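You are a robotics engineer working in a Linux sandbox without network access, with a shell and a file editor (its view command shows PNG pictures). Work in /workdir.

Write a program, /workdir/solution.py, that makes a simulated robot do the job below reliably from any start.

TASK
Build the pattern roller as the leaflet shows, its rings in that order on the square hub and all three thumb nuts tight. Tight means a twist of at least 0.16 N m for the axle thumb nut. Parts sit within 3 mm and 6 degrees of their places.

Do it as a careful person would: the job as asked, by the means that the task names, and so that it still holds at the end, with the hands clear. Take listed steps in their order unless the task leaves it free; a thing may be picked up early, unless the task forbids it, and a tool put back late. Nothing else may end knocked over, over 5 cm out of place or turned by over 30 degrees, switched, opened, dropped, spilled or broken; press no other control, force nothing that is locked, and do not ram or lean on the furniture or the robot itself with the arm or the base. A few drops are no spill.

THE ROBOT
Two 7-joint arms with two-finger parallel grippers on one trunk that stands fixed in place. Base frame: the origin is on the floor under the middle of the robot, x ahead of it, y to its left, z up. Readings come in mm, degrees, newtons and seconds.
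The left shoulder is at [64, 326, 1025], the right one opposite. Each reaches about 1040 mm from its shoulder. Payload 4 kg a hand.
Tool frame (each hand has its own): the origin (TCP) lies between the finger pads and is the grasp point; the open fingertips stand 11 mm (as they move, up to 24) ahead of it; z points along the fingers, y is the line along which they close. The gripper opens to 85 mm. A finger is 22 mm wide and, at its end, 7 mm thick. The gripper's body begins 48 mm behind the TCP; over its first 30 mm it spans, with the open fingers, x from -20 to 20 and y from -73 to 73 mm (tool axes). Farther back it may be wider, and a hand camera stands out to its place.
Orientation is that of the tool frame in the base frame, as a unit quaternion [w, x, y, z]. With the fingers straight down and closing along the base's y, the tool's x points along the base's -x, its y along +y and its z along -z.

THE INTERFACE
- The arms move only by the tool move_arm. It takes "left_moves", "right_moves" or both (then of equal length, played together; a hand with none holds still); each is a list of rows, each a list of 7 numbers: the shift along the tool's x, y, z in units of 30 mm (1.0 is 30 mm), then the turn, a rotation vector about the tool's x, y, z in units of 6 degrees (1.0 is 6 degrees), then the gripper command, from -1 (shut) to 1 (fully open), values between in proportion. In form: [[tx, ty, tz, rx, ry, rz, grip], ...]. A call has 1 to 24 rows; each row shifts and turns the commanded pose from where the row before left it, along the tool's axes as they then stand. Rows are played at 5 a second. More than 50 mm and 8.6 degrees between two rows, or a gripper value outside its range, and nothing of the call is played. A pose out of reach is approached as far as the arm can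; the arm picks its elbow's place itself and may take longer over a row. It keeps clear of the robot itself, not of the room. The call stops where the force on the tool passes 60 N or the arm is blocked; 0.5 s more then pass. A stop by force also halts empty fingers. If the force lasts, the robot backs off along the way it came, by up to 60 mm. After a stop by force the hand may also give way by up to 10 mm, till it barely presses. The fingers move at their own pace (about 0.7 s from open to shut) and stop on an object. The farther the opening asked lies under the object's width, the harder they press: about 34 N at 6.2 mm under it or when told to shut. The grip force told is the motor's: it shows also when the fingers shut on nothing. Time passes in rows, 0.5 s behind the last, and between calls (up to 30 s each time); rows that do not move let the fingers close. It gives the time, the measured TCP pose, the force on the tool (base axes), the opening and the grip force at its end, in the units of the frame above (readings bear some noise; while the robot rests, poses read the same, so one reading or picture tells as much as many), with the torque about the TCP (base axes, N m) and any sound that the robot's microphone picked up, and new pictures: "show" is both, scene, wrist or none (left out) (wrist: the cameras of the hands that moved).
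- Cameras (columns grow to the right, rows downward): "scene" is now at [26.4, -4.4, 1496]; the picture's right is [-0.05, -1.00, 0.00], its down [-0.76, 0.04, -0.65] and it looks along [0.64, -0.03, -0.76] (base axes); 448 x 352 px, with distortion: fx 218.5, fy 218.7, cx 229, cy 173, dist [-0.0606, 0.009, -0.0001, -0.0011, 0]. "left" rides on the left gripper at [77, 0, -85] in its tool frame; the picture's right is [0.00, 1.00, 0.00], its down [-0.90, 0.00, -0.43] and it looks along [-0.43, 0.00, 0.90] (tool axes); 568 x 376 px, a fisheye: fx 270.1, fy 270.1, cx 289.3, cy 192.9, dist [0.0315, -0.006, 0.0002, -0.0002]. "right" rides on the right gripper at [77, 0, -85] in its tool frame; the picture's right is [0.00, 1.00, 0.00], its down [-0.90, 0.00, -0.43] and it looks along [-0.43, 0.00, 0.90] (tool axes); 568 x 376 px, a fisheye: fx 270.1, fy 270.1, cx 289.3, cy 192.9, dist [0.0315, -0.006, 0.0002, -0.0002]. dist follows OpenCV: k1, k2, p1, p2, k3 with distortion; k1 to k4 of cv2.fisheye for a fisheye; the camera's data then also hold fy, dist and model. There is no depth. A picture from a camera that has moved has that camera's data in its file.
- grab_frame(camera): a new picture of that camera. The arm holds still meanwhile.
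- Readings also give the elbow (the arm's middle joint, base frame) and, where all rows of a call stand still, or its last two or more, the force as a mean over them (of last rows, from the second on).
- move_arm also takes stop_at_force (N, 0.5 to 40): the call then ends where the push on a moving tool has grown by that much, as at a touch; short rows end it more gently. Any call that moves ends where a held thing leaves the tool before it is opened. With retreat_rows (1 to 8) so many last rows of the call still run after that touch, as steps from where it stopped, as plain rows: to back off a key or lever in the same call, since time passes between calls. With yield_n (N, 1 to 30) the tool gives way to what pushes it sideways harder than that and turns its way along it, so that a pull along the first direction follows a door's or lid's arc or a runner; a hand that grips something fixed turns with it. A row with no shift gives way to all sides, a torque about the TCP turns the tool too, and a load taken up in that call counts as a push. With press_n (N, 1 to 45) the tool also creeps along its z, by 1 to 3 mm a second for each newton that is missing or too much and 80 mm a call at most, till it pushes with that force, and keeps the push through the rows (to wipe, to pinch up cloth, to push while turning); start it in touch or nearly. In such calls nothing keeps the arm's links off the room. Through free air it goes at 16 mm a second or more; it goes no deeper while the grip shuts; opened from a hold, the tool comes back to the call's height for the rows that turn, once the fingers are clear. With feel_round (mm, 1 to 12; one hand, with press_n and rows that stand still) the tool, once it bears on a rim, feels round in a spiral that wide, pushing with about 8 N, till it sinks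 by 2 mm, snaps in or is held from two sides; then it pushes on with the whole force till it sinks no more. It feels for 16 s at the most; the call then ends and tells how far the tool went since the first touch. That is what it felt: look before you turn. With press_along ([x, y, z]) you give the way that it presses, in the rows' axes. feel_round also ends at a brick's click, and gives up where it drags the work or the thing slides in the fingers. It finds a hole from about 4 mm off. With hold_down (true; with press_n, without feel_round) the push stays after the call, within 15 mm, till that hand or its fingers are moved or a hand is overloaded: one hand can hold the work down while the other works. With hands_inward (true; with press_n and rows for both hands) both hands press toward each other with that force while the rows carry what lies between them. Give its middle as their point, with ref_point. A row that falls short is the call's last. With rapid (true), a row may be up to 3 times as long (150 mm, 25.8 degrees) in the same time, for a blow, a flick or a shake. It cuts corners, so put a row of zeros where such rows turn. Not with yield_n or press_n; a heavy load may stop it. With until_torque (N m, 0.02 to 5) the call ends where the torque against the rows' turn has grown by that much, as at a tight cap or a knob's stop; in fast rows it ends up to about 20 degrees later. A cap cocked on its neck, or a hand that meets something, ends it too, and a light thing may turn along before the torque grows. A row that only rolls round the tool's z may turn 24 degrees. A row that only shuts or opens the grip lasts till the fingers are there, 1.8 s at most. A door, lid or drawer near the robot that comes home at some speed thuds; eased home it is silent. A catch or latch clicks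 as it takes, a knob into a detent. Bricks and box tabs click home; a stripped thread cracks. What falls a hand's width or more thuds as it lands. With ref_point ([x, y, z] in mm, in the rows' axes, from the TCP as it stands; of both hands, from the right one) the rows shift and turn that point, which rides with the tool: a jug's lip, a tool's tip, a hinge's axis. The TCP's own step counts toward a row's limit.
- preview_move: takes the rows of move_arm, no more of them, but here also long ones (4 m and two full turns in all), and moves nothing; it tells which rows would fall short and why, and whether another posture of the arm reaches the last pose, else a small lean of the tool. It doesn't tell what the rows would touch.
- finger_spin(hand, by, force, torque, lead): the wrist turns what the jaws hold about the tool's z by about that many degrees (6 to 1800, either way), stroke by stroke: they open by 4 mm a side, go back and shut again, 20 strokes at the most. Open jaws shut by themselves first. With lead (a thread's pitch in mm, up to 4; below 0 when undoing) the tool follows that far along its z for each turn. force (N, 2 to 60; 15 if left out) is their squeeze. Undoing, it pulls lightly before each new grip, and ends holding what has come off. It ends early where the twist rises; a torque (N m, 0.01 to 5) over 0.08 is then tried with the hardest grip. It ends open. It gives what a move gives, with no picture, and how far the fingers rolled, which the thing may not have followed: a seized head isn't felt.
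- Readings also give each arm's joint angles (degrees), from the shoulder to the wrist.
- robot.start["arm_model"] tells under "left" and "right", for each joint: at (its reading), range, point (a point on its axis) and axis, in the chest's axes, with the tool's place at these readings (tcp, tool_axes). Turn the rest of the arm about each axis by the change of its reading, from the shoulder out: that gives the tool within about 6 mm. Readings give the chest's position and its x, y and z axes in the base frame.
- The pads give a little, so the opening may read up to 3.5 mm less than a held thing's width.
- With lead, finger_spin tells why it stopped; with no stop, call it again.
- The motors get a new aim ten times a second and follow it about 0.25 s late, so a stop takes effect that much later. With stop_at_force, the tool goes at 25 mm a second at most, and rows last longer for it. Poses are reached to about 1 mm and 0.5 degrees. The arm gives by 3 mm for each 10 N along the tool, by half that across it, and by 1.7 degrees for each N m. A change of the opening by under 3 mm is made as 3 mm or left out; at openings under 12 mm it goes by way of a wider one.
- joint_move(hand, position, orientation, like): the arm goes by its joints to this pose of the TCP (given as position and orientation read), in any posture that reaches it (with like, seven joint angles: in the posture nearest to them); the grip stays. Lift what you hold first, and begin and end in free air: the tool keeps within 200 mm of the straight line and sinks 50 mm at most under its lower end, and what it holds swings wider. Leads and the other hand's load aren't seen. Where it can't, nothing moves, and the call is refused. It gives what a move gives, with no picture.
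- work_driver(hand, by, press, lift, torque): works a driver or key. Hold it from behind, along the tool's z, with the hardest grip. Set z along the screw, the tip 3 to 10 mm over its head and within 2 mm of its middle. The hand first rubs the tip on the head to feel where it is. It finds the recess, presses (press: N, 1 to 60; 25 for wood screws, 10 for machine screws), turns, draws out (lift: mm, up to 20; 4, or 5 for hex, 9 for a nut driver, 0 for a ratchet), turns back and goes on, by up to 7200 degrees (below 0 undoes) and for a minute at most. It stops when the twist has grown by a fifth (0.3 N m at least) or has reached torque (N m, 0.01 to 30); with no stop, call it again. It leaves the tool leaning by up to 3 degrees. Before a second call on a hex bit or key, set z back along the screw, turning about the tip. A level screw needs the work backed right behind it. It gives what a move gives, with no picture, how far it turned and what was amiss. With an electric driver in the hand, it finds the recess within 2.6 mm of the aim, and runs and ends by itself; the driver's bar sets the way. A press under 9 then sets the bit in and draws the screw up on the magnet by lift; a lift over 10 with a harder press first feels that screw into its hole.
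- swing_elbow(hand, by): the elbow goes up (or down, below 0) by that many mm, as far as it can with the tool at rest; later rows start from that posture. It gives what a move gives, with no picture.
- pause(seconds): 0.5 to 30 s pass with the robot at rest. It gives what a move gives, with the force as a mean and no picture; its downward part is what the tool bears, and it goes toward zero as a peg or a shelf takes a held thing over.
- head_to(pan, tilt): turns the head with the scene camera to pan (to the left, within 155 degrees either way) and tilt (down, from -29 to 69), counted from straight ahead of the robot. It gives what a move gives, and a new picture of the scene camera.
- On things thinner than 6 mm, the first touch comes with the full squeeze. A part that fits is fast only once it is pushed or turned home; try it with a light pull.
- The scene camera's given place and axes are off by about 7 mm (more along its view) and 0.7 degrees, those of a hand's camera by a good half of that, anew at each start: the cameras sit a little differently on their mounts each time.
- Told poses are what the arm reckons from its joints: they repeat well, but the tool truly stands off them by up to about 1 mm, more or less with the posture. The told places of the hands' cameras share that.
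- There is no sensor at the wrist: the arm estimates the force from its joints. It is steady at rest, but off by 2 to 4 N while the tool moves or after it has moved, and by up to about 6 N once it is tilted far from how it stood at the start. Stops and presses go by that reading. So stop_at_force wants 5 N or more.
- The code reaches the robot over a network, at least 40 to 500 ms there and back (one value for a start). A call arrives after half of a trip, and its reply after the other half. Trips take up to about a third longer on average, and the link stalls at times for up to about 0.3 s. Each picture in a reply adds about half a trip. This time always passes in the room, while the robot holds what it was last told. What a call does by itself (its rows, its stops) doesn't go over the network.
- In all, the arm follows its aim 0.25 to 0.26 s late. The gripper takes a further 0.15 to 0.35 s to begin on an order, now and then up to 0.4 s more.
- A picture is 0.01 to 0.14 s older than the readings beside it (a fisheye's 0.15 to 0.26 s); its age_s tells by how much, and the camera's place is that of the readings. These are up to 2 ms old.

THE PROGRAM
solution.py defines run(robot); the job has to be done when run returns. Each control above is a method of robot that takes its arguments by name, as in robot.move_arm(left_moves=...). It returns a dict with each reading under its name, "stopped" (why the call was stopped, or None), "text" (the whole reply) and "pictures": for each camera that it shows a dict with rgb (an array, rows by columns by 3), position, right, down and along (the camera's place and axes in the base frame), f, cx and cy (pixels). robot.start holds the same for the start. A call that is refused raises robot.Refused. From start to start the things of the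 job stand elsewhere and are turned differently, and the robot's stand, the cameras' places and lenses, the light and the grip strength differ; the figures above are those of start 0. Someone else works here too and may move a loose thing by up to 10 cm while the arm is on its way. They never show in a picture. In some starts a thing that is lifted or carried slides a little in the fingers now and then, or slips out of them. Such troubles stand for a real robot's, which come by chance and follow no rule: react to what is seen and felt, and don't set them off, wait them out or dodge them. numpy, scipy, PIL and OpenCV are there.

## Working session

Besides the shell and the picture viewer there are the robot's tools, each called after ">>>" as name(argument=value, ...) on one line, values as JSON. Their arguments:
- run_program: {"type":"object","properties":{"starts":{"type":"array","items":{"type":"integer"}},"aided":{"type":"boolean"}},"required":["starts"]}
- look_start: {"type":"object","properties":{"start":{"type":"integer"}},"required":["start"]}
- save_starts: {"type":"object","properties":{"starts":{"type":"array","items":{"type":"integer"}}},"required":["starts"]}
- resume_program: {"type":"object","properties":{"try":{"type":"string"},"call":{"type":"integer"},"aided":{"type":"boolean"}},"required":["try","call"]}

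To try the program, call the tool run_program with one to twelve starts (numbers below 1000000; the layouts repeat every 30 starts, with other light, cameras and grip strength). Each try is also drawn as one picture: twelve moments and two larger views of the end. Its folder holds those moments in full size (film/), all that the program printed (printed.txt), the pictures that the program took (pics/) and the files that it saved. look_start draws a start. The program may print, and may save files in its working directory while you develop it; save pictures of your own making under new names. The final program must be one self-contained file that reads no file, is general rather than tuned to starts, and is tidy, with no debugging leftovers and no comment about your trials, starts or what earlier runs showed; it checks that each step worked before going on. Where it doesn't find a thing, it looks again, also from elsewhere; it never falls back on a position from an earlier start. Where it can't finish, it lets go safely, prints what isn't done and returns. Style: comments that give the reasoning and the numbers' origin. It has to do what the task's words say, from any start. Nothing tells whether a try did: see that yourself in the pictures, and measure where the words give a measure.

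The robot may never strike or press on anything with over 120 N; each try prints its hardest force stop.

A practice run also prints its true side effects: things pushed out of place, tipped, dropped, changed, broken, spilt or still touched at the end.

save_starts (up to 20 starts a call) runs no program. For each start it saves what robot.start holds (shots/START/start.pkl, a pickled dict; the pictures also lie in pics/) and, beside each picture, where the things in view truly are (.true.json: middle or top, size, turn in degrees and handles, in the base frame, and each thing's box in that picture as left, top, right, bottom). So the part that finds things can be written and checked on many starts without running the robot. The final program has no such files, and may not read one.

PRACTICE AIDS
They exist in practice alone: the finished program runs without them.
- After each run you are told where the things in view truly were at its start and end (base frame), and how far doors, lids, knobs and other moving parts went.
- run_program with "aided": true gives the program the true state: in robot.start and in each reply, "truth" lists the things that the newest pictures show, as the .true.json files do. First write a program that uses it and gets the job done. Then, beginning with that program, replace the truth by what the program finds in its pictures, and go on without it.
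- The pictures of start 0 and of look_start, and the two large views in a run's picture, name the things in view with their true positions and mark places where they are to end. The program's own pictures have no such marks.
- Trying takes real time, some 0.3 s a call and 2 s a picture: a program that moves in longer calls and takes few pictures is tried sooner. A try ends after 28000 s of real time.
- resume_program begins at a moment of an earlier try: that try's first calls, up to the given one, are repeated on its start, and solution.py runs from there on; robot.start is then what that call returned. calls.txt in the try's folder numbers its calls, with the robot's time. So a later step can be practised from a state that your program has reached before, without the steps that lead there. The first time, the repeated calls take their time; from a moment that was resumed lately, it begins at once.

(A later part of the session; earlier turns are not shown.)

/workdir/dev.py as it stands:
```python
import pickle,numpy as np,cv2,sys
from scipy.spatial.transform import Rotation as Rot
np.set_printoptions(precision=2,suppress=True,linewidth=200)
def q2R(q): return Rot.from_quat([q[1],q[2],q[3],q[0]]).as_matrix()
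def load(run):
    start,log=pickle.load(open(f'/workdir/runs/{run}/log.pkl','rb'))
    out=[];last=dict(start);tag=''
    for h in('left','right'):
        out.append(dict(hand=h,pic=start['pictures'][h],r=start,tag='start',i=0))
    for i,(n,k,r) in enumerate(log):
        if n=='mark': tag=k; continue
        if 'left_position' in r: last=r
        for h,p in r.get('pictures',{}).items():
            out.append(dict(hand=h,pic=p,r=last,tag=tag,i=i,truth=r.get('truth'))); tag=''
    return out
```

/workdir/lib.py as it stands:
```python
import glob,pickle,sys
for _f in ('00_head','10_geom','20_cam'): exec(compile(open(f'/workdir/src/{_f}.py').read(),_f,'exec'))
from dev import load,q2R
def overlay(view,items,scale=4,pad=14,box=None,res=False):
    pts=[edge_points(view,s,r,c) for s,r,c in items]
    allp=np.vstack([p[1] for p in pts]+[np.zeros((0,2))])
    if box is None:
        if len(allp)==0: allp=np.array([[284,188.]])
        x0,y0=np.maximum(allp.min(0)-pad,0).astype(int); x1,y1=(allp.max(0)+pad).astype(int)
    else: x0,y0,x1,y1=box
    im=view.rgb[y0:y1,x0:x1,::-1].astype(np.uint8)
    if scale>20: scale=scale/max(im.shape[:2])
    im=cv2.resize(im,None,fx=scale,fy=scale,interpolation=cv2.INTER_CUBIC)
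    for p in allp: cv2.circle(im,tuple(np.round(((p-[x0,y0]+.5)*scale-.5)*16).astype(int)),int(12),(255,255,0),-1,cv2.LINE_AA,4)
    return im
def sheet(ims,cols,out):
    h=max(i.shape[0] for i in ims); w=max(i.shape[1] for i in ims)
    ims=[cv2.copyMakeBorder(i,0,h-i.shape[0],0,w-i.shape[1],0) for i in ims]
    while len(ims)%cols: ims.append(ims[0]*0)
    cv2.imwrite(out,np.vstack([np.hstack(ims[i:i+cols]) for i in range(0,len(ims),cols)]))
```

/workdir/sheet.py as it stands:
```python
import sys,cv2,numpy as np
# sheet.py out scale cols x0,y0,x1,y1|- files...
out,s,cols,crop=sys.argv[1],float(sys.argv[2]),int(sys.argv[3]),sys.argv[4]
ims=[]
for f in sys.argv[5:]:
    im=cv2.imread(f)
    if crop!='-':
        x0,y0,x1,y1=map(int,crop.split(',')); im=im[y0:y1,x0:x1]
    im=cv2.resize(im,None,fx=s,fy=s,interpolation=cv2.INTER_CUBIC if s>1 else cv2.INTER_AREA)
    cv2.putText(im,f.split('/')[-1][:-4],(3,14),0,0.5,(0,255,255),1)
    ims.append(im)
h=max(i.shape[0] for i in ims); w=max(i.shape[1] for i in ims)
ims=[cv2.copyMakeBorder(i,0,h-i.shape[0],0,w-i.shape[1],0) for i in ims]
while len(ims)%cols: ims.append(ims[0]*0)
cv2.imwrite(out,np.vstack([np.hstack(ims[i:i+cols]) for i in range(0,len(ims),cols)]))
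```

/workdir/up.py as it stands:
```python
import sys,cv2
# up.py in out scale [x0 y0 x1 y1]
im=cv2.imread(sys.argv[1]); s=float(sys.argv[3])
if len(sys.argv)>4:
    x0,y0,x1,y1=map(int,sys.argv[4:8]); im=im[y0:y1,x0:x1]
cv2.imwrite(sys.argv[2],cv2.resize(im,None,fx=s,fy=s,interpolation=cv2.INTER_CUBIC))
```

>>> run_program(starts=[1,2,5,8,9,11,13,14,19,23,28,29], aided=true)

```text
start 1: the program ran to its end; ended at 53 s after 16 calls; force stops 0; side effects: none; picture: runs/010_start1/film.png
truly, at the start (base frame, mm): pattern roller frame middle [700.0, 52.0, 803.0], turned 7.0 degrees; square hub middle [800.0, 354.0, 798.0], turned -13.0 degrees; leaf ring middle [583.0, 450.0, 760.0], turned -92.0 degrees; ring spacer middle [681.0, 322.0, 752.0], turned 99.0 degrees; flower ring middle [806.0, 268.0, 762.0], turned 160.0 degrees; ring spacer middle [677.0, 241.0, 752.0], turned 139.0 degrees; leaf ring middle [675.0, 446.0, 760.0], turned -92.0 degrees; flanged bush middle [530.0, 347.0, 756.0], turned 24.0 degrees; foam feed sleeve middle [775.0, 443.0, 790.0], turned -92.0 degrees; flanged bush middle [579.0, 277.0, 760.0], turned -92.0 degrees; tie sleeve middle [541.0, -257.0, 765.0], turned 130.0 degrees; tie sleeve middle [816.0, -85.0, 757.0], turned -68.0 degrees; roller handle middle [763.0, -310.0, 763.0], turned -47.0 degrees; top plate middle [734.0, -155.0, 759.0], turned -90.0 degrees; axle thumb nut middle [639.0, -338.0, 755.0], turned 110.0 degrees; axle thumb nut middle [620.0, -264.0, 755.0], turned 90.0 degrees
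truly, at the end (base frame, mm): pattern roller frame middle [700.0, 52.0, 803.0], turned 7.0 degrees; square hub middle [800.0, 354.0, 798.0], turned -13.0 degrees; leaf ring middle [583.0, 450.0, 760.0], turned -92.0 degrees; ring spacer middle [681.0, 322.0, 752.0], turned 99.0 degrees; flower ring middle [806.0, 268.0, 762.0], turned 160.0 degrees; ring spacer middle [677.0, 241.0, 752.0], turned 139.0 degrees; leaf ring middle [675.0, 446.0, 760.0], turned -92.0 degrees; flanged bush middle [530.0, 347.0, 756.0], turned 24.0 degrees; foam feed sleeve middle [775.0, 443.0, 790.0], turned -92.0 degrees; flanged bush middle [579.0, 277.0, 760.0], turned -92.0 degrees; tie sleeve middle [541.0, -257.0, 765.0], turned 130.0 degrees; tie sleeve middle [816.0, -85.0, 757.0], turned -68.0 degrees; roller handle middle [763.0, -310.0, 763.0], turned -47.0 degrees; top plate middle [734.0, -155.0, 759.0], turned -90.0 degrees; axle thumb nut middle [639.0, -338.0, 755.0], turned 110.0 degrees; axle thumb nut middle [620.0, -264.0, 755.0], turned 90.0 degrees
[  44.3   16.4   55.2  118.7  140.4  -26.3 -142. ] [  43.7   16.5   54.7  118.4  140.6  -26.6 -142. ]

start 2: the program ran to its end; ended at 53 s after 16 calls; force stops 0; side effects: none; picture: runs/010_start2/film.png
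truly, at the start (base frame, mm): pattern roller frame middle [684.0, -17.0, 803.0], turned -168.0 degrees; square hub middle [745.0, 377.0, 798.0], turned -136.0 degrees; leaf ring middle [611.0, 395.0, 760.0], turned 88.0 degrees; ring spacer middle [587.0, 258.0, 750.0], turned 177.0 degrees; flower ring middle [857.0, 177.0, 762.0], turned -174.0 degrees; ring spacer middle [697.0, 152.0, 752.0], turned -43.0 degrees; leaf ring middle [726.0, 285.0, 760.0], turned -37.0 degrees; flanged bush middle [640.0, 278.0, 758.0], turned -91.0 degrees; foam feed sleeve middle [860.0, 387.0, 790.0], turned 166.0 degrees; flanged bush middle [639.0, 193.0, 760.0], turned -91.0 degrees; tie sleeve middle [698.0, -210.0, 765.0], turned -4.0 degrees; tie sleeve middle [732.0, -359.0, 765.0], turned -72.0 degrees; roller handle middle [853.0, -404.0, 762.0], turned -131.0 degrees; top plate middle [782.0, -271.0, 759.0], turned -93.0 degrees; axle thumb nut middle [562.0, -317.0, 752.0], turned 75.0 degrees; axle thumb nut middle [604.0, -433.0, 755.0], turned 145.0 degrees
truly, at the end (base frame, mm): pattern roller frame middle [684.0, -17.0, 803.0], turned -168.0 degrees; square hub middle [745.0, 377.0, 798.0], turned -136.0 degrees; leaf ring middle [611.0, 395.0, 760.0], turned 88.0 degrees; ring spacer middle [587.0, 258.0, 750.0], turned 177.0 degrees; flower ring middle [857.0, 177.0, 762.0], turned -174.0 degrees; ring spacer middle [697.0, 152.0, 752.0], turned -43.0 degrees; leaf ring middle [726.0, 285.0, 760.0], turned -37.0 degrees; flanged bush middle [640.0, 278.0, 758.0], turned -91.0 degrees; foam feed sleeve middle [860.0, 387.0, 790.0], turned 166.0 degrees; flanged bush middle [639.0, 193.0, 760.0], turned -91.0 degrees; tie sleeve middle [698.0, -210.0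, 765.0], turned -4.0 degrees; tie sleeve middle [732.0, -359.0, 765.0], turned -72.0 degrees; roller handle middle [853.0, -404.0, 762.0], turned -131.0 degrees; top plate middle [782.0, -271.0, 759.0], turned -93.0 degrees; axle thumb nut middle [562.0, -317.0, 752.0], turned 75.0 degrees; axle thumb nut middle [604.0, -433.0, 755.0], turned 145.0 degrees
[  44.1   16.4   54.8  118.8  140.3  -25.8 -141.8] [  42.7   16.2   53.4  118.3  141.3  -26.4 -142.7]

start 5: the program ran to its end; ended at 50 s after 16 calls; force stops 0; side effects: none; picture: runs/010_start5/film.png
truly, at the start (base frame, mm): pattern roller frame middle [706.0, -108.0, 803.0], turned 100.0 degrees; square hub middle [567.0, 70.0, 755.0], turned -170.0 degrees; leaf ring middle [533.0, 368.0, 760.0], turned 19.0 degrees; ring spacer middle [816.0, 268.0, 749.0], turned -10.0 degrees; flower ring middle [687.0, 241.0, 762.0], turned 139.0 degrees; ring spacer middle [670.0, 125.0, 749.0], turned 8.0 degrees; leaf ring middle [670.0, 345.0, 760.0], turned 100.0 degrees; flanged bush middle [550.0, 255.0, 758.0], turned -22.0 degrees; foam feed sleeve middle [757.0, 353.0, 790.0], turned -90.0 degrees; flanged bush middle [567.0, 180.0, 760.0], turned -90.0 degrees; tie sleeve middle [709.0, -352.0, 765.0], turned 93.0 degrees; tie sleeve middle [510.0, -373.0, 757.0], turned -32.0 degrees; roller handle middle [795.0, -442.0, 762.0], turned -106.0 degrees; top plate middle [754.0, -260.0, 759.0], turned -88.0 degrees; axle thumb nut middle [607.0, -235.0, 755.0], turned -118.0 degrees; axle thumb nut middle [641.0, -434.0, 755.0], turned -152.0 degrees
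truly, at the end (base frame, mm): pattern roller frame middle [706.0, -108.0, 803.0], turned 100.0 degrees; square hub middle [567.0, 70.0, 755.0], turned -170.0 degrees; leaf ring middle [533.0, 368.0, 760.0], turned 19.0 degrees; ring spacer middle [816.0, 268.0, 749.0], turned -10.0 degrees; flower ring middle [687.0, 241.0, 762.0], turned 139.0 degrees; ring spacer middle [670.0, 125.0, 749.0], turned 8.0 degrees; leaf ring middle [670.0, 345.0, 760.0], turned 100.0 degrees; flanged bush middle [550.0, 255.0, 758.0], turned -22.0 degrees; foam feed sleeve middle [757.0, 353.0, 790.0], turned -90.0 degrees; flanged bush middle [567.0, 180.0, 760.0], turned -90.0 degrees; tie sleeve middle [709.0, -352.0, 765.0], turned 93.0 degrees; tie sleeve middle [510.0, -373.0, 757.0], turned -32.0 degrees; roller handle middle [795.0, -442.0, 762.0], turned -106.0 degrees; top plate middle [754.0, -260.0, 759.0], turned -88.0 degrees; axle thumb nut middle [607.0, -235.0, 755.0], turned -118.0 degrees; axle thumb nut middle [641.0, -434.0, 755.0], turned -152.0 degrees
[  44.4   16.6   55.4  118.7  140.   -26.4 -141.5] [  44.6   16.7   55.8  118.6  139.5  -26.6 -140.6]

start 8: the program ran to its end; ended at 55 s after 16 calls; force stops 0; side effects: none; picture: runs/010_start8/film.png
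truly, at the start (base frame, mm): pattern roller frame middle [703.0, -52.0, 803.0], turned 131.0 degrees; square hub middle [673.0, 248.0, 798.0], turned 125.0 degrees; leaf ring middle [581.0, 344.0, 760.0], turned 114.0 degrees; ring spacer middle [512.0, 242.0, 749.0], turned -84.0 degrees; flower ring middle [746.0, 123.0, 760.0], turned 138.0 degrees; ring spacer middle [662.0, 180.0, 752.0], turned -90.0 degrees; leaf ring middle [678.0, 354.0, 760.0], turned -148.0 degrees; flanged bush middle [525.0, 154.0, 758.0], turned -85.0 degrees; foam feed sleeve middle [817.0, 290.0, 787.0], turned 76.0 degrees; flanged bush middle [567.0, 180.0, 760.0], turned -90.0 degrees; tie sleeve middle [760.0, -149.0, 752.0], turned -2.0 degrees; tie sleeve middle [627.0, -311.0, 765.0], turned 28.0 degrees; roller handle middle [566.0, -457.0, 755.0], turned 92.0 degrees; top plate middle [740.0, -250.0, 759.0], turned -94.0 degrees; axle thumb nut middle [535.0, -179.0, 755.0], turned -39.0 degrees; axle thumb nut middle [516.0, -286.0, 751.0], turned 158.0 degrees
truly, at the end (base frame, mm): pattern roller frame middle [703.0, -52.0, 803.0], turned 131.0 degrees; square hub middle [673.0, 248.0, 798.0], turned 125.0 degrees; leaf ring middle [581.0, 344.0, 760.0], turned 114.0 degrees; ring spacer middle [512.0, 242.0, 749.0], turned -84.0 degrees; flower ring middle [746.0, 123.0, 760.0], turned 138.0 degrees; ring spacer middle [662.0, 180.0, 752.0], turned -90.0 degrees; leaf ring middle [678.0, 354.0, 760.0], turned -148.0 degrees; flanged bush middle [525.0, 154.0, 758.0], turned -85.0 degrees; foam feed sleeve middle [817.0, 290.0, 787.0], turned 76.0 degrees; flanged bush middle [567.0, 180.0, 760.0], turned -90.0 degrees; tie sleeve middle [760.0, -149.0, 752.0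], turned -2.0 degrees; tie sleeve middle [627.0, -311.0, 765.0], turned 28.0 degrees; roller handle middle [566.0, -457.0, 755.0], turned 92.0 degrees; top plate middle [740.0, -250.0, 759.0], turned -94.0 degrees; axle thumb nut middle [535.0, -179.0, 755.0], turned -39.0 degrees; axle thumb nut middle [516.0, -286.0, 751.0], turned 158.0 degrees
[  43.9   16.3   54.9  118.8  139.7  -26.2 -140.9] [  44.3   16.5   55.1  118.7  140.6  -26.2 -142.2]

start 9: the program ran to its end; ended at 53 s after 16 calls; force stops 0; side effects: none; picture: runs/010_start9/film.png
truly, at the start (base frame, mm): pattern roller frame middle [644.0, -38.0, 803.0], turned -147.0 degrees; square hub middle [762.0, 246.0, 798.0], turned -114.0 degrees; leaf ring middle [557.0, 342.0, 760.0], turned -87.0 degrees; ring spacer middle [636.0, 278.0, 752.0], turned 179.0 degrees; flower ring middle [759.0, 153.0, 762.0], turned 174.0 degrees; ring spacer middle [649.0, 132.0, 752.0], turned -61.0 degrees; leaf ring middle [660.0, 365.0, 760.0], turned 54.0 degrees; flanged bush middle [573.0, 229.0, 758.0], turned 128.0 degrees; foam feed sleeve middle [749.0, 351.0, 790.0], turned -87.0 degrees; flanged bush middle [567.0, 169.0, 760.0], turned -87.0 degrees; tie sleeve middle [552.0, -147.0, 752.0], turned 6.0 degrees; tie sleeve middle [488.0, -234.0, 752.0], turned -83.0 degrees; roller handle middle [736.0, -430.0, 763.0], turned 52.0 degrees; top plate middle [733.0, -255.0, 759.0], turned -90.0 degrees; axle thumb nut middle [560.0, -379.0, 755.0], turned 23.0 degrees; axle thumb nut middle [549.0, -456.0, 749.0], turned -164.0 degrees
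truly, at the end (base frame, mm): pattern roller frame middle [644.0, -38.0, 803.0], turned -147.0 degrees; square hub middle [762.0, 246.0, 798.0], turned -114.0 degrees; leaf ring middle [557.0, 342.0, 760.0], turned -87.0 degrees; ring spacer middle [636.0, 278.0, 752.0], turned 179.0 degrees; flower ring middle [759.0, 153.0, 762.0], turned 174.0 degrees; ring spacer middle [649.0, 132.0, 752.0], turned -61.0 degrees; leaf ring middle [660.0, 365.0, 760.0], turned 54.0 degrees; flanged bush middle [573.0, 229.0, 758.0], turned 128.0 degrees; foam feed sleeve middle [749.0, 351.0, 790.0], turned -87.0 degrees; flanged bush middle [567.0, 169.0, 760.0], turned -87.0 degrees; tie sleeve middle [552.0, -147.0, 752.0], turned 6.0 degrees; tie sleeve middle [488.0, -234.0, 752.0], turned -83.0 degrees; roller handle middle [736.0, -430.0, 763.0], turned 52.0 degrees; top plate middle [733.0, -255.0, 759.0], turned -90.0 degrees; axle thumb nut middle [560.0, -379.0, 755.0], turned 23.0 degrees; axle thumb nut middle [549.0, -456.0, 749.0], turned -164.0 degrees
[  44.    16.4   54.9  118.6  140.5  -26.3 -141.9] [  44.    16.3   54.8  118.9  140.1  -25.9 -141.4]

start 11: the program ran to its end; ended at 49 s after 16 calls; force stops 0; side effects: none; picture: runs/010_start11/film.png
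truly, at the start (base frame, mm): pattern roller frame middle [711.0, 68.0, 803.0], turned 162.0 degrees; square hub middle [742.0, 383.0, 798.0], turned -59.0 degrees; leaf ring middle [556.0, 463.0, 760.0], turned 38.0 degrees; ring spacer middle [662.0, 365.0, 752.0], turned -90.0 degrees; flower ring middle [808.0, 260.0, 761.0], turned 123.0 degrees; ring spacer middle [680.0, 290.0, 752.0], turned 135.0 degrees; leaf ring middle [657.0, 453.0, 760.0], turned -90.0 degrees; flanged bush middle [513.0, 328.0, 755.0], turned -176.0 degrees; foam feed sleeve middle [757.0, 453.0, 790.0], turned -90.0 degrees; flanged bush middle [567.0, 280.0, 760.0], turned -90.0 degrees; tie sleeve middle [610.0, -165.0, 765.0], turned 85.0 degrees; tie sleeve middle [772.0, -75.0, 757.0], turned 152.0 degrees; roller handle middle [795.0, -285.0, 762.0], turned -125.0 degrees; top plate middle [748.0, -169.0, 759.0], turned -92.0 degrees; axle thumb nut middle [645.0, -248.0, 755.0], turned 145.0 degrees; axle thumb nut middle [605.0, -362.0, 752.0], turned 154.0 degrees
truly, at the end (base frame, mm): pattern roller frame middle [711.0, 68.0, 803.0], turned 162.0 degrees; square hub middle [742.0, 383.0, 798.0], turned -59.0 degrees; leaf ring middle [556.0, 463.0, 760.0], turned 38.0 degrees; ring spacer middle [662.0, 365.0, 752.0], turned -90.0 degrees; flower ring middle [808.0, 260.0, 761.0], turned 123.0 degrees; ring spacer middle [680.0, 290.0, 752.0], turned 135.0 degrees; leaf ring middle [657.0, 453.0, 760.0], turned -90.0 degrees; flanged bush middle [513.0, 328.0, 755.0], turned -176.0 degrees; foam feed sleeve middle [757.0, 453.0, 790.0], turned -90.0 degrees; flanged bush middle [567.0, 280.0, 760.0], turned -90.0 degrees; tie sleeve middle [610.0, -165.0, 765.0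], turned 85.0 degrees; tie sleeve middle [772.0, -75.0, 757.0], turned 152.0 degrees; roller handle middle [795.0, -285.0, 762.0], turned -125.0 degrees; top plate middle [748.0, -169.0, 759.0], turned -92.0 degrees; axle thumb nut middle [645.0, -248.0, 755.0], turned 145.0 degrees; axle thumb nut middle [605.0, -362.0, 752.0], turned 154.0 degrees
[  44.2   16.4   55.2  118.8  140.   -26.2 -141.1] [  44.    16.5   55.   118.5  140.4  -26.5 -141.8]

start 13: the program ran to its end; ended at 53 s after 16 calls; force stops 0; side effects: none; picture: runs/010_start13/film.png
truly, at the start (base frame, mm): pattern roller frame middle [620.0, -179.0, 803.0], turned -118.0 degrees; square hub middle [774.0, 186.0, 798.0], turned 89.0 degrees; leaf ring middle [510.0, 103.0, 757.0], turned -1.0 degrees; ring spacer middle [638.0, 165.0, 752.0], turned 108.0 degrees; flower ring middle [796.0, 43.0, 762.0], turned -128.0 degrees; ring spacer middle [530.0, 289.0, 751.0], turned 17.0 degrees; leaf ring middle [667.0, 252.0, 760.0], turned -93.0 degrees; flanged bush middle [532.0, 199.0, 758.0], turned 79.0 degrees; foam feed sleeve middle [767.0, 246.0, 790.0], turned -93.0 degrees; flanged bush middle [567.0, 84.0, 760.0], turned -93.0 degrees; tie sleeve middle [656.0, -539.0, 765.0], turned -177.0 degrees; tie sleeve middle [834.0, -447.0, 752.0], turned -104.0 degrees; roller handle middle [670.0, -454.0, 763.0], turned 115.0 degrees; top plate middle [733.0, -355.0, 759.0], turned -90.0 degrees; axle thumb nut middle [650.0, -318.0, 755.0], turned -132.0 degrees; axle thumb nut middle [512.0, -289.0, 749.0], turned -24.0 degrees
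truly, at the end (base frame, mm): pattern roller frame middle [620.0, -179.0, 803.0], turned -118.0 degrees; square hub middle [774.0, 186.0, 798.0], turned 89.0 degrees; leaf ring middle [510.0, 103.0, 757.0], turned -1.0 degrees; ring spacer middle [638.0, 165.0, 752.0], turned 108.0 degrees; flower ring middle [796.0, 43.0, 762.0], turned -128.0 degrees; ring spacer middle [530.0, 289.0, 751.0], turned 17.0 degrees; leaf ring middle [667.0, 252.0, 760.0], turned -93.0 degrees; flanged bush middle [532.0, 199.0, 758.0], turned 79.0 degrees; foam feed sleeve middle [767.0, 246.0, 790.0], turned -93.0 degrees; flanged bush middle [567.0, 84.0, 760.0], turned -93.0 degrees; tie sleeve middle [656.0, -539.0, 765.0], turned -177.0 degrees; tie sleeve middle [834.0, -447.0, 752.0], turned -104.0 degrees; roller handle middle [670.0, -454.0, 763.0], turned 115.0 degrees; top plate middle [733.0, -355.0, 759.0], turned -90.0 degrees; axle thumb nut middle [650.0, -318.0, 755.0], turned -132.0 degrees; axle thumb nut middle [512.0, -289.0, 749.0], turned -24.0 degrees
[  44.5   16.5   55.3  118.7  140.7  -26.2 -142.3] [  44.    16.3   54.8  118.8  140.3  -26.  -141.5]

start 14: the program ran to its end; ended at 54 s after 16 calls; force stops 0; side effects: none; picture: runs/010_start14/film.png
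truly, at the start (base frame, mm): pattern roller frame middle [559.0, 56.0, 803.0], turned -171.0 degrees; square hub middle [731.0, 418.0, 798.0], turned 158.0 degrees; leaf ring middle [505.0, 441.0, 759.0], turned -149.0 degrees; ring spacer middle [676.0, 323.0, 752.0], turned -5.0 degrees; flower ring middle [789.0, 297.0, 761.0], turned -54.0 degrees; ring spacer middle [613.0, 253.0, 752.0], turned 163.0 degrees; leaf ring middle [598.0, 385.0, 760.0], turned 44.0 degrees; flanged bush middle [711.0, 225.0, 754.0], turned -29.0 degrees; foam feed sleeve middle [788.0, 485.0, 790.0], turned 172.0 degrees; flanged bush middle [549.0, 289.0, 760.0], turned -92.0 degrees; tie sleeve middle [639.0, -185.0, 765.0], turned -31.0 degrees; tie sleeve middle [595.0, -240.0, 765.0], turned 174.0 degrees; roller handle middle [782.0, -244.0, 763.0], turned -144.0 degrees; top plate middle [734.0, -122.0, 759.0], turned -83.0 degrees; axle thumb nut middle [701.0, -292.0, 755.0], turned 141.0 degrees; axle thumb nut middle [541.0, -323.0, 752.0], turned -52.0 degrees
truly, at the end (base frame, mm): pattern roller frame middle [559.0, 56.0, 803.0], turned -171.0 degrees; square hub middle [731.0, 418.0, 798.0], turned 158.0 degrees; leaf ring middle [505.0, 441.0, 759.0], turned -149.0 degrees; ring spacer middle [676.0, 323.0, 752.0], turned -5.0 degrees; flower ring middle [789.0, 297.0, 761.0], turned -54.0 degrees; ring spacer middle [613.0, 253.0, 752.0], turned 163.0 degrees; leaf ring middle [598.0, 385.0, 760.0], turned 44.0 degrees; flanged bush middle [711.0, 225.0, 754.0], turned -29.0 degrees; foam feed sleeve middle [788.0, 485.0, 790.0], turned 172.0 degrees; flanged bush middle [549.0, 289.0, 760.0], turned -92.0 degrees; tie sleeve middle [639.0, -185.0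, 765.0], turned -31.0 degrees; tie sleeve middle [595.0, -240.0, 765.0], turned 174.0 degrees; roller handle middle [782.0, -244.0, 763.0], turned -144.0 degrees; top plate middle [734.0, -122.0, 759.0], turned -83.0 degrees; axle thumb nut middle [701.0, -292.0, 755.0], turned 141.0 degrees; axle thumb nut middle [541.0, -323.0, 752.0], turned -52.0 degrees
[  43.8   16.4   54.7  118.7  140.3  -26.2 -141.4] [  44.3   16.4   55.   118.8  140.3  -25.9 -141.7]

start 19: the program ran to its end; ended at 51 s after 16 calls; force stops 0; side effects: none; picture: runs/010_start19/film.png
truly, at the start (base frame, mm): pattern roller frame middle [695.0, -65.0, 803.0], turned -176.0 degrees; square hub middle [933.0, 192.0, 754.0], turned -9.0 degrees; leaf ring middle [566.0, 270.0, 759.0], turned -2.0 degrees; ring spacer middle [648.0, 206.0, 752.0], turned 47.0 degrees; flower ring middle [737.0, 206.0, 762.0], turned 106.0 degrees; ring spacer middle [738.0, 94.0, 752.0], turned 88.0 degrees; leaf ring middle [707.0, 303.0, 760.0], turned -90.0 degrees; flanged bush middle [574.0, 178.0, 758.0], turned 20.0 degrees; foam feed sleeve middle [850.0, 319.0, 790.0], turned 4.0 degrees; flanged bush middle [617.0, 130.0, 760.0], turned -90.0 degrees; tie sleeve middle [827.0, -191.0, 752.0], turned -25.0 degrees; tie sleeve middle [654.0, -372.0, 765.0], turned 10.0 degrees; roller handle middle [739.0, -478.0, 763.0], turned 78.0 degrees; top plate middle [772.0, -298.0, 759.0], turned -87.0 degrees; axle thumb nut middle [735.0, -385.0, 755.0], turned 47.0 degrees; axle thumb nut middle [715.0, -223.0, 751.0], turned -166.0 degrees
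truly, at the end (base frame, mm): pattern roller frame middle [695.0, -65.0, 803.0], turned -176.0 degrees; square hub middle [933.0, 192.0, 754.0], turned -9.0 degrees; leaf ring middle [566.0, 270.0, 759.0], turned -2.0 degrees; ring spacer middle [648.0, 206.0, 752.0], turned 47.0 degrees; flower ring middle [737.0, 206.0, 762.0], turned 106.0 degrees; ring spacer middle [738.0, 94.0, 752.0], turned 88.0 degrees; leaf ring middle [707.0, 303.0, 760.0], turned -90.0 degrees; flanged bush middle [574.0, 178.0, 758.0], turned 20.0 degrees; foam feed sleeve middle [850.0, 319.0, 790.0], turned 4.0 degrees; flanged bush middle [617.0, 130.0, 760.0], turned -90.0 degrees; tie sleeve middle [827.0, -191.0, 752.0], turned -25.0 degrees; tie sleeve middle [654.0, -372.0, 765.0], turned 10.0 degrees; roller handle middle [739.0, -478.0, 763.0], turned 78.0 degrees; top plate middle [772.0, -298.0, 759.0], turned -87.0 degrees; axle thumb nut middle [735.0, -385.0, 755.0], turned 47.0 degrees; axle thumb nut middle [715.0, -223.0, 751.0], turned -166.0 degrees
[  43.6   16.3   54.5  118.7  140.   -26.3 -141.3] [  44.2   16.5   55.4  118.6  139.9  -26.7 -141.3]

start 23: the program ran to its end; ended at 53 s after 16 calls; force stops 0; side effects: none; picture: runs/010_start23/film.png
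truly, at the start (base frame, mm): pattern roller frame middle [677.0, -65.0, 803.0], turned -46.0 degrees; square hub middle [790.0, 297.0, 798.0], turned -52.0 degrees; leaf ring middle [527.0, 357.0, 760.0], turned 134.0 degrees; ring spacer middle [698.0, 249.0, 752.0], turned 111.0 degrees; flower ring middle [809.0, 194.0, 761.0], turned 53.0 degrees; ring spacer middle [633.0, 151.0, 752.0], turned -31.0 degrees; leaf ring middle [649.0, 358.0, 760.0], turned 41.0 degrees; flanged bush middle [547.0, 283.0, 758.0], turned -92.0 degrees; foam feed sleeve middle [815.0, 413.0, 786.0], turned 66.0 degrees; flanged bush middle [567.0, 180.0, 760.0], turned -90.0 degrees; tie sleeve middle [674.0, -222.0, 765.0], turned 88.0 degrees; tie sleeve middle [544.0, -426.0, 765.0], turned 30.0 degrees; roller handle middle [573.0, -204.0, 763.0], turned -72.0 degrees; top plate middle [748.0, -250.0, 759.0], turned -94.0 degrees; axle thumb nut middle [611.0, -453.0, 747.0], turned -38.0 degrees; axle thumb nut middle [723.0, -416.0, 755.0], turned 20.0 degrees
truly, at the end (base frame, mm): pattern roller frame middle [677.0, -65.0, 803.0], turned -46.0 degrees; square hub middle [790.0, 297.0, 798.0], turned -52.0 degrees; leaf ring middle [527.0, 357.0, 760.0], turned 134.0 degrees; ring spacer middle [698.0, 249.0, 752.0], turned 111.0 degrees; flower ring middle [809.0, 194.0, 761.0], turned 53.0 degrees; ring spacer middle [633.0, 151.0, 752.0], turned -31.0 degrees; leaf ring middle [649.0, 358.0, 760.0], turned 41.0 degrees; flanged bush middle [547.0, 283.0, 758.0], turned -92.0 degrees; foam feed sleeve middle [815.0, 413.0, 786.0], turned 66.0 degrees; flanged bush middle [567.0, 180.0, 760.0], turned -90.0 degrees; tie sleeve middle [674.0, -222.0, 765.0],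 turned 88.0 degrees; tie sleeve middle [544.0, -426.0, 765.0], turned 30.0 degrees; roller handle middle [573.0, -204.0, 763.0], turned -72.0 degrees; top plate middle [748.0, -250.0, 759.0], turned -94.0 degrees; axle thumb nut middle [611.0, -453.0, 747.0], turned -38.0 degrees; axle thumb nut middle [723.0, -416.0, 755.0], turned 20.0 degrees
[  44.3   16.5   55.2  118.6  140.3  -26.5 -141.8] [  44.2   16.3   55.   118.8  140.4  -26.  -141.9]

start 28: the program ran to its end; ended at 61 s after 16 calls; force stops 0; side effects: none; picture: runs/010_start28/film.png
truly, at the start (base frame, mm): pattern roller frame middle [732.0, -64.0, 803.0], turned 67.0 degrees; square hub middle [577.0, 251.0, 798.0], turned 131.0 degrees; leaf ring middle [513.0, 361.0, 758.0], turned -33.0 degrees; ring spacer middle [506.0, 213.0, 749.0], turned -22.0 degrees; flower ring middle [763.0, 235.0, 762.0], turned -51.0 degrees; ring spacer middle [593.0, 344.0, 752.0], turned 177.0 degrees; leaf ring middle [657.0, 353.0, 760.0], turned -90.0 degrees; flanged bush middle [682.0, 262.0, 758.0], turned -52.0 degrees; foam feed sleeve middle [815.0, 364.0, 788.0], turned 38.0 degrees; flanged bush middle [567.0, 180.0, 760.0], turned -90.0 degrees; tie sleeve middle [614.0, -398.0, 765.0], turned -83.0 degrees; tie sleeve middle [584.0, -186.0, 765.0], turned 124.0 degrees; roller handle middle [805.0, -421.0, 762.0], turned -65.0 degrees; top plate middle [736.0, -260.0, 759.0], turned -93.0 degrees; axle thumb nut middle [527.0, -248.0, 755.0], turned 65.0 degrees; axle thumb nut middle [669.0, -342.0, 755.0], turned -174.0 degrees
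truly, at the end (base frame, mm): pattern roller frame middle [732.0, -64.0, 803.0], turned 67.0 degrees; square hub middle [577.0, 251.0, 798.0], turned 131.0 degrees; leaf ring middle [513.0, 361.0, 758.0], turned -33.0 degrees; ring spacer middle [506.0, 213.0, 749.0], turned -22.0 degrees; flower ring middle [763.0, 235.0, 762.0], turned -51.0 degrees; ring spacer middle [593.0, 344.0, 752.0], turned 177.0 degrees; leaf ring middle [657.0, 353.0, 760.0], turned -90.0 degrees; flanged bush middle [682.0, 262.0, 758.0], turned -52.0 degrees; foam feed sleeve middle [815.0, 364.0, 788.0], turned 38.0 degrees; flanged bush middle [567.0, 180.0, 760.0], turned -90.0 degrees; tie sleeve middle [614.0, -398.0, 765.0], turned -83.0 degrees; tie sleeve middle [584.0, -186.0, 765.0], turned 124.0 degrees; roller handle middle [805.0, -421.0, 762.0], turned -65.0 degrees; top plate middle [736.0, -260.0, 759.0], turned -93.0 degrees; axle thumb nut middle [527.0, -248.0, 755.0], turned 65.0 degrees; axle thumb nut middle [669.0, -342.0, 755.0], turned -174.0 degrees
[  44.1   16.4   55.1  118.8  139.8  -26.2 -141.2] [  43.8   16.2   54.5  118.7  140.6  -26.1 -141.8]

start 29: the program ran to its end; ended at 49 s after 16 calls; force stops 0; side effects: none; picture: runs/010_start29/film.png
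truly, at the start (base frame, mm): pattern roller frame middle [674.0, 98.0, 803.0], turned -65.0 degrees; square hub middle [740.0, 387.0, 798.0], turned 15.0 degrees; leaf ring middle [512.0, 423.0, 758.0], turned -7.0 degrees; ring spacer middle [618.0, 347.0, 752.0], turned 91.0 degrees; flower ring middle [757.0, 277.0, 762.0], turned -90.0 degrees; ring spacer middle [686.0, 296.0, 752.0], turned 117.0 degrees; leaf ring middle [648.0, 429.0, 760.0], turned -35.0 degrees; flanged bush middle [510.0, 222.0, 750.0], turned -26.0 degrees; foam feed sleeve middle [822.0, 408.0, 787.0], turned -5.0 degrees; flanged bush middle [567.0, 280.0, 760.0], turned -90.0 degrees; tie sleeve middle [761.0, -231.0, 765.0], turned 105.0 degrees; tie sleeve middle [516.0, -47.0, 752.0], turned 6.0 degrees; roller handle middle [752.0, -310.0, 763.0], turned 80.0 degrees; top plate middle [733.0, -155.0, 759.0], turned -90.0 degrees; axle thumb nut middle [647.0, -78.0, 751.0], turned -7.0 degrees; axle thumb nut middle [511.0, -132.0, 750.0], turned 93.0 degrees
truly, at the end (base frame, mm): pattern roller frame middle [674.0, 98.0, 803.0], turned -65.0 degrees; square hub middle [740.0, 387.0, 798.0], turned 15.0 degrees; leaf ring middle [512.0, 423.0, 758.0], turned -7.0 degrees; ring spacer middle [618.0, 347.0, 752.0], turned 91.0 degrees; flower ring middle [757.0, 277.0, 762.0], turned -90.0 degrees; ring spacer middle [686.0, 296.0, 752.0], turned 117.0 degrees; leaf ring middle [648.0, 429.0, 760.0], turned -35.0 degrees; flanged bush middle [510.0, 222.0, 750.0], turned -26.0 degrees; foam feed sleeve middle [822.0, 408.0, 787.0], turned -5.0 degrees; flanged bush middle [567.0, 280.0, 760.0], turned -90.0 degrees; tie sleeve middle [761.0, -231.0, 765.0], turned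 105.0 degrees; tie sleeve middle [516.0, -47.0, 752.0], turned 6.0 degrees; roller handle middle [752.0, -310.0, 763.0], turned 80.0 degrees; top plate middle [733.0, -155.0, 759.0], turned -90.0 degrees; axle thumb nut middle [647.0, -78.0, 751.0], turned -7.0 degrees; axle thumb nut middle [511.0, -132.0, 750.0], turned 93.0 degrees
[  44.1   16.5   55.2  118.6  140.1  -26.6 -141.3] [  43.5   16.1   53.9  118.8  141.3  -25.6 -142.7]
```

```bash
ls /workdir/runs
```

```text
002_start1
004_start0
005_start0
006_start0
007_start0
008_start0
009_start0
010_start1
010_start11
010_start13
010_start14
010_start19
010_start2
010_start23
010_start28
010_start29
010_start5
010_start8
010_start9
```

```bash
cd /workdir && python - <<'E'
from lib import *
start,log=pickle.load(open('runs/010_start1/log.pkl','rb'))
for n,k,r in log:
    h='left' if 'left_moves' in k or k.get('hand')=='left' else None
    if h: print(n,r['time_s'],r[h+'_position'],r[h+'_joint angles'],r[h+'_elbow'])
print(start['arm_model']['left'])
E
python sheet.py v/s.png 0.75 4 - $(ls runs/010_start19/pics/*left.png | tail -7) $(ls runs/010_start19/pics/*right.png | tail -7)
```

```text
joint_move 9.3 [546.0, 330.0, 968.1] [-14.6, 13.2, -17.0, 116.8, 11.8, 21.1, -10.8] [150.1, 359.1, 1434.8]
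move_arm 19.7 [586.5, 467.0, 915.8] [-16.2, 23.3, -2.2, 117.2, 15.7, 4.5, -15.6] [217.9, 381.8, 1411.1]
move_arm 21.7 [736.1, 399.8, 915.4] [-17.6, 37.4, -14.2, 95.4, 18.3, 8.6, -7.7] [301.1, 412.0, 1359.9]
move_arm 24.0 [746.6, 204.6, 915.7] [-6.8, 41.9, -23.7, 85.2, 21.5, 21.8, -4.2] [337.1, 369.1, 1340.0]
move_arm 26.2 [650.2, 50.1, 916.1] [-3.6, 41.1, -36.1, 92.4, 23.3, 20.9, 7.0] [333.0, 353.9, 1343.9]
move_arm 28.7 [536.0, 117.3, 907.1] [56.9, 28.3, 29.0, 134.0, -15.3, -26.1, -10.0] [176.0, 164.1, 1394.0]
move_arm 31.9 [574.6, 239.2, 908.0] [-8.5, 35.9, 12.7, 117.6, 91.0, -58.6, -33.6] [304.1, 372.3, 1365.0]
move_arm 35.4 [545.9, 329.7, 968.2] [44.3, 16.4, 55.2, 118.7, 140.4, -26.3, -142.0] [154.1, 249.1, 1427.0]
{'at': [-23.46, 21.62, -43.29, 93.04, 15.47, 71.51, 157.24], 'range': [[-175.0, 175.0], [-126.0, 126.0], [-175.0, 175.0], [2.0, 145.0], [-175.0, 175.0], [-117.0, 117.0], [-175.0, 175.0]], 'point': [[60.0, 330.0, -128.4], [57.9, 334.9, 0.0], [126.4, 371.6, 195.6], [195.7, 396.6, 392.8], [376.1, 314.3, 328.3], [468.7, 275.3, 294.7], [468.6, 275.2, 127.2]], 'axis': [[0.0, 0.0, -1.0], [-0.3982, 0.9173, 0.0], [0.338, 0.1467, 0.9296], [0.2949, 0.9215, -0.2527], [0.8746, -0.3668, -0.3171], [0.3868, 0.9222, 0.0002], [0.0, 0.0002, -1.0]], 'slides': [False, False, False, False, False, False, False], 'tcp': [468.6, 275.2, -14.8], 'tool_axes': [[-1.0, -0.0001, 0.0], [-0.0001, 1.0, 0.0002], [0.0, 0.0002, -1.0]]}
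```

View /workdir/v/s.png

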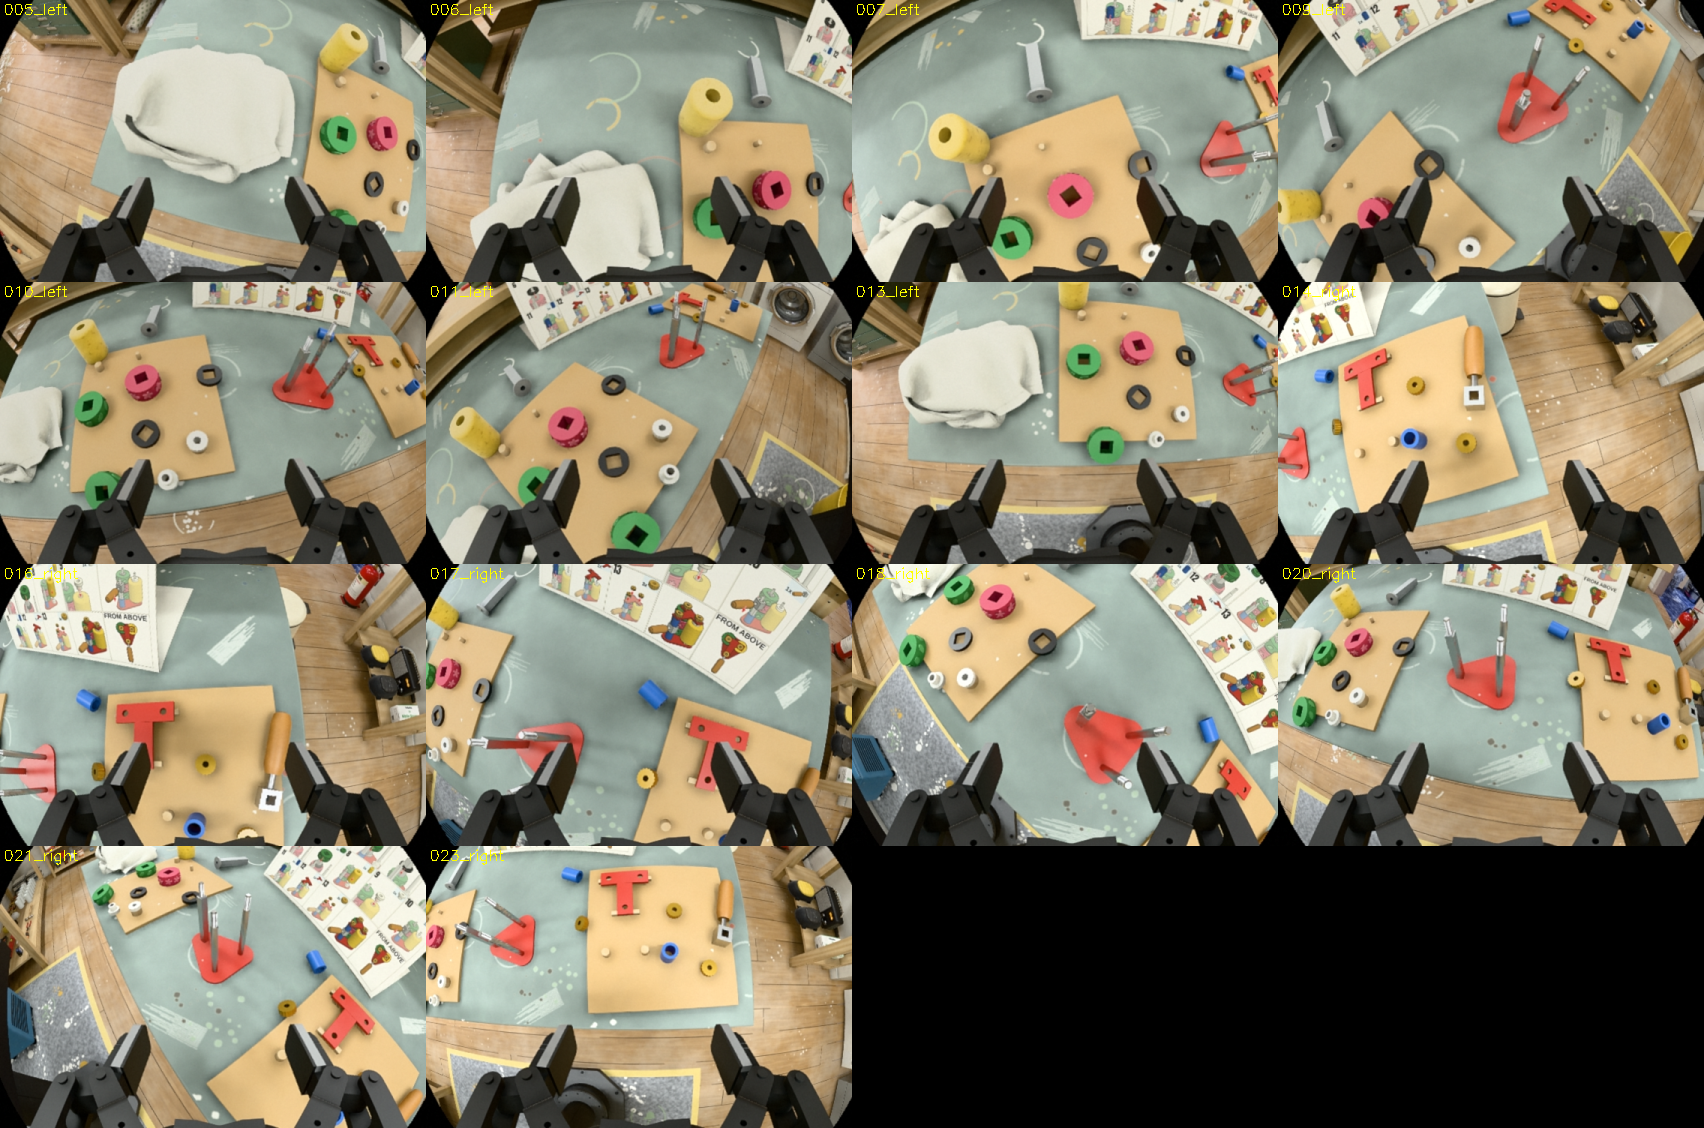

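```bash
cd /workdir && python sheet.py v/s.png 3 2 230,0,460,130 runs/008_start0/pics/006_left.png; python up.py runs/009_start0/film/11_152s.png v/a.png 1 ; ls runs/009_start0/film; python -c "
import cv2;print(cv2.imread('runs/009_start0/film/11_152s.png').shape)"; python sheet.py v/s.png 4 2 130,80,330,220 runs/009_start0/film/0{1,2,3,5}_*.png
```

```text
00_0s.png
01_17s.png
02_28s.png
03_39s.png
04_50s.png
05_63s.png
06_82s.png
07_92s.png
08_103s.png
09_115s.png
10_129s.png
11_152s.png
(400, 640, 3)
```

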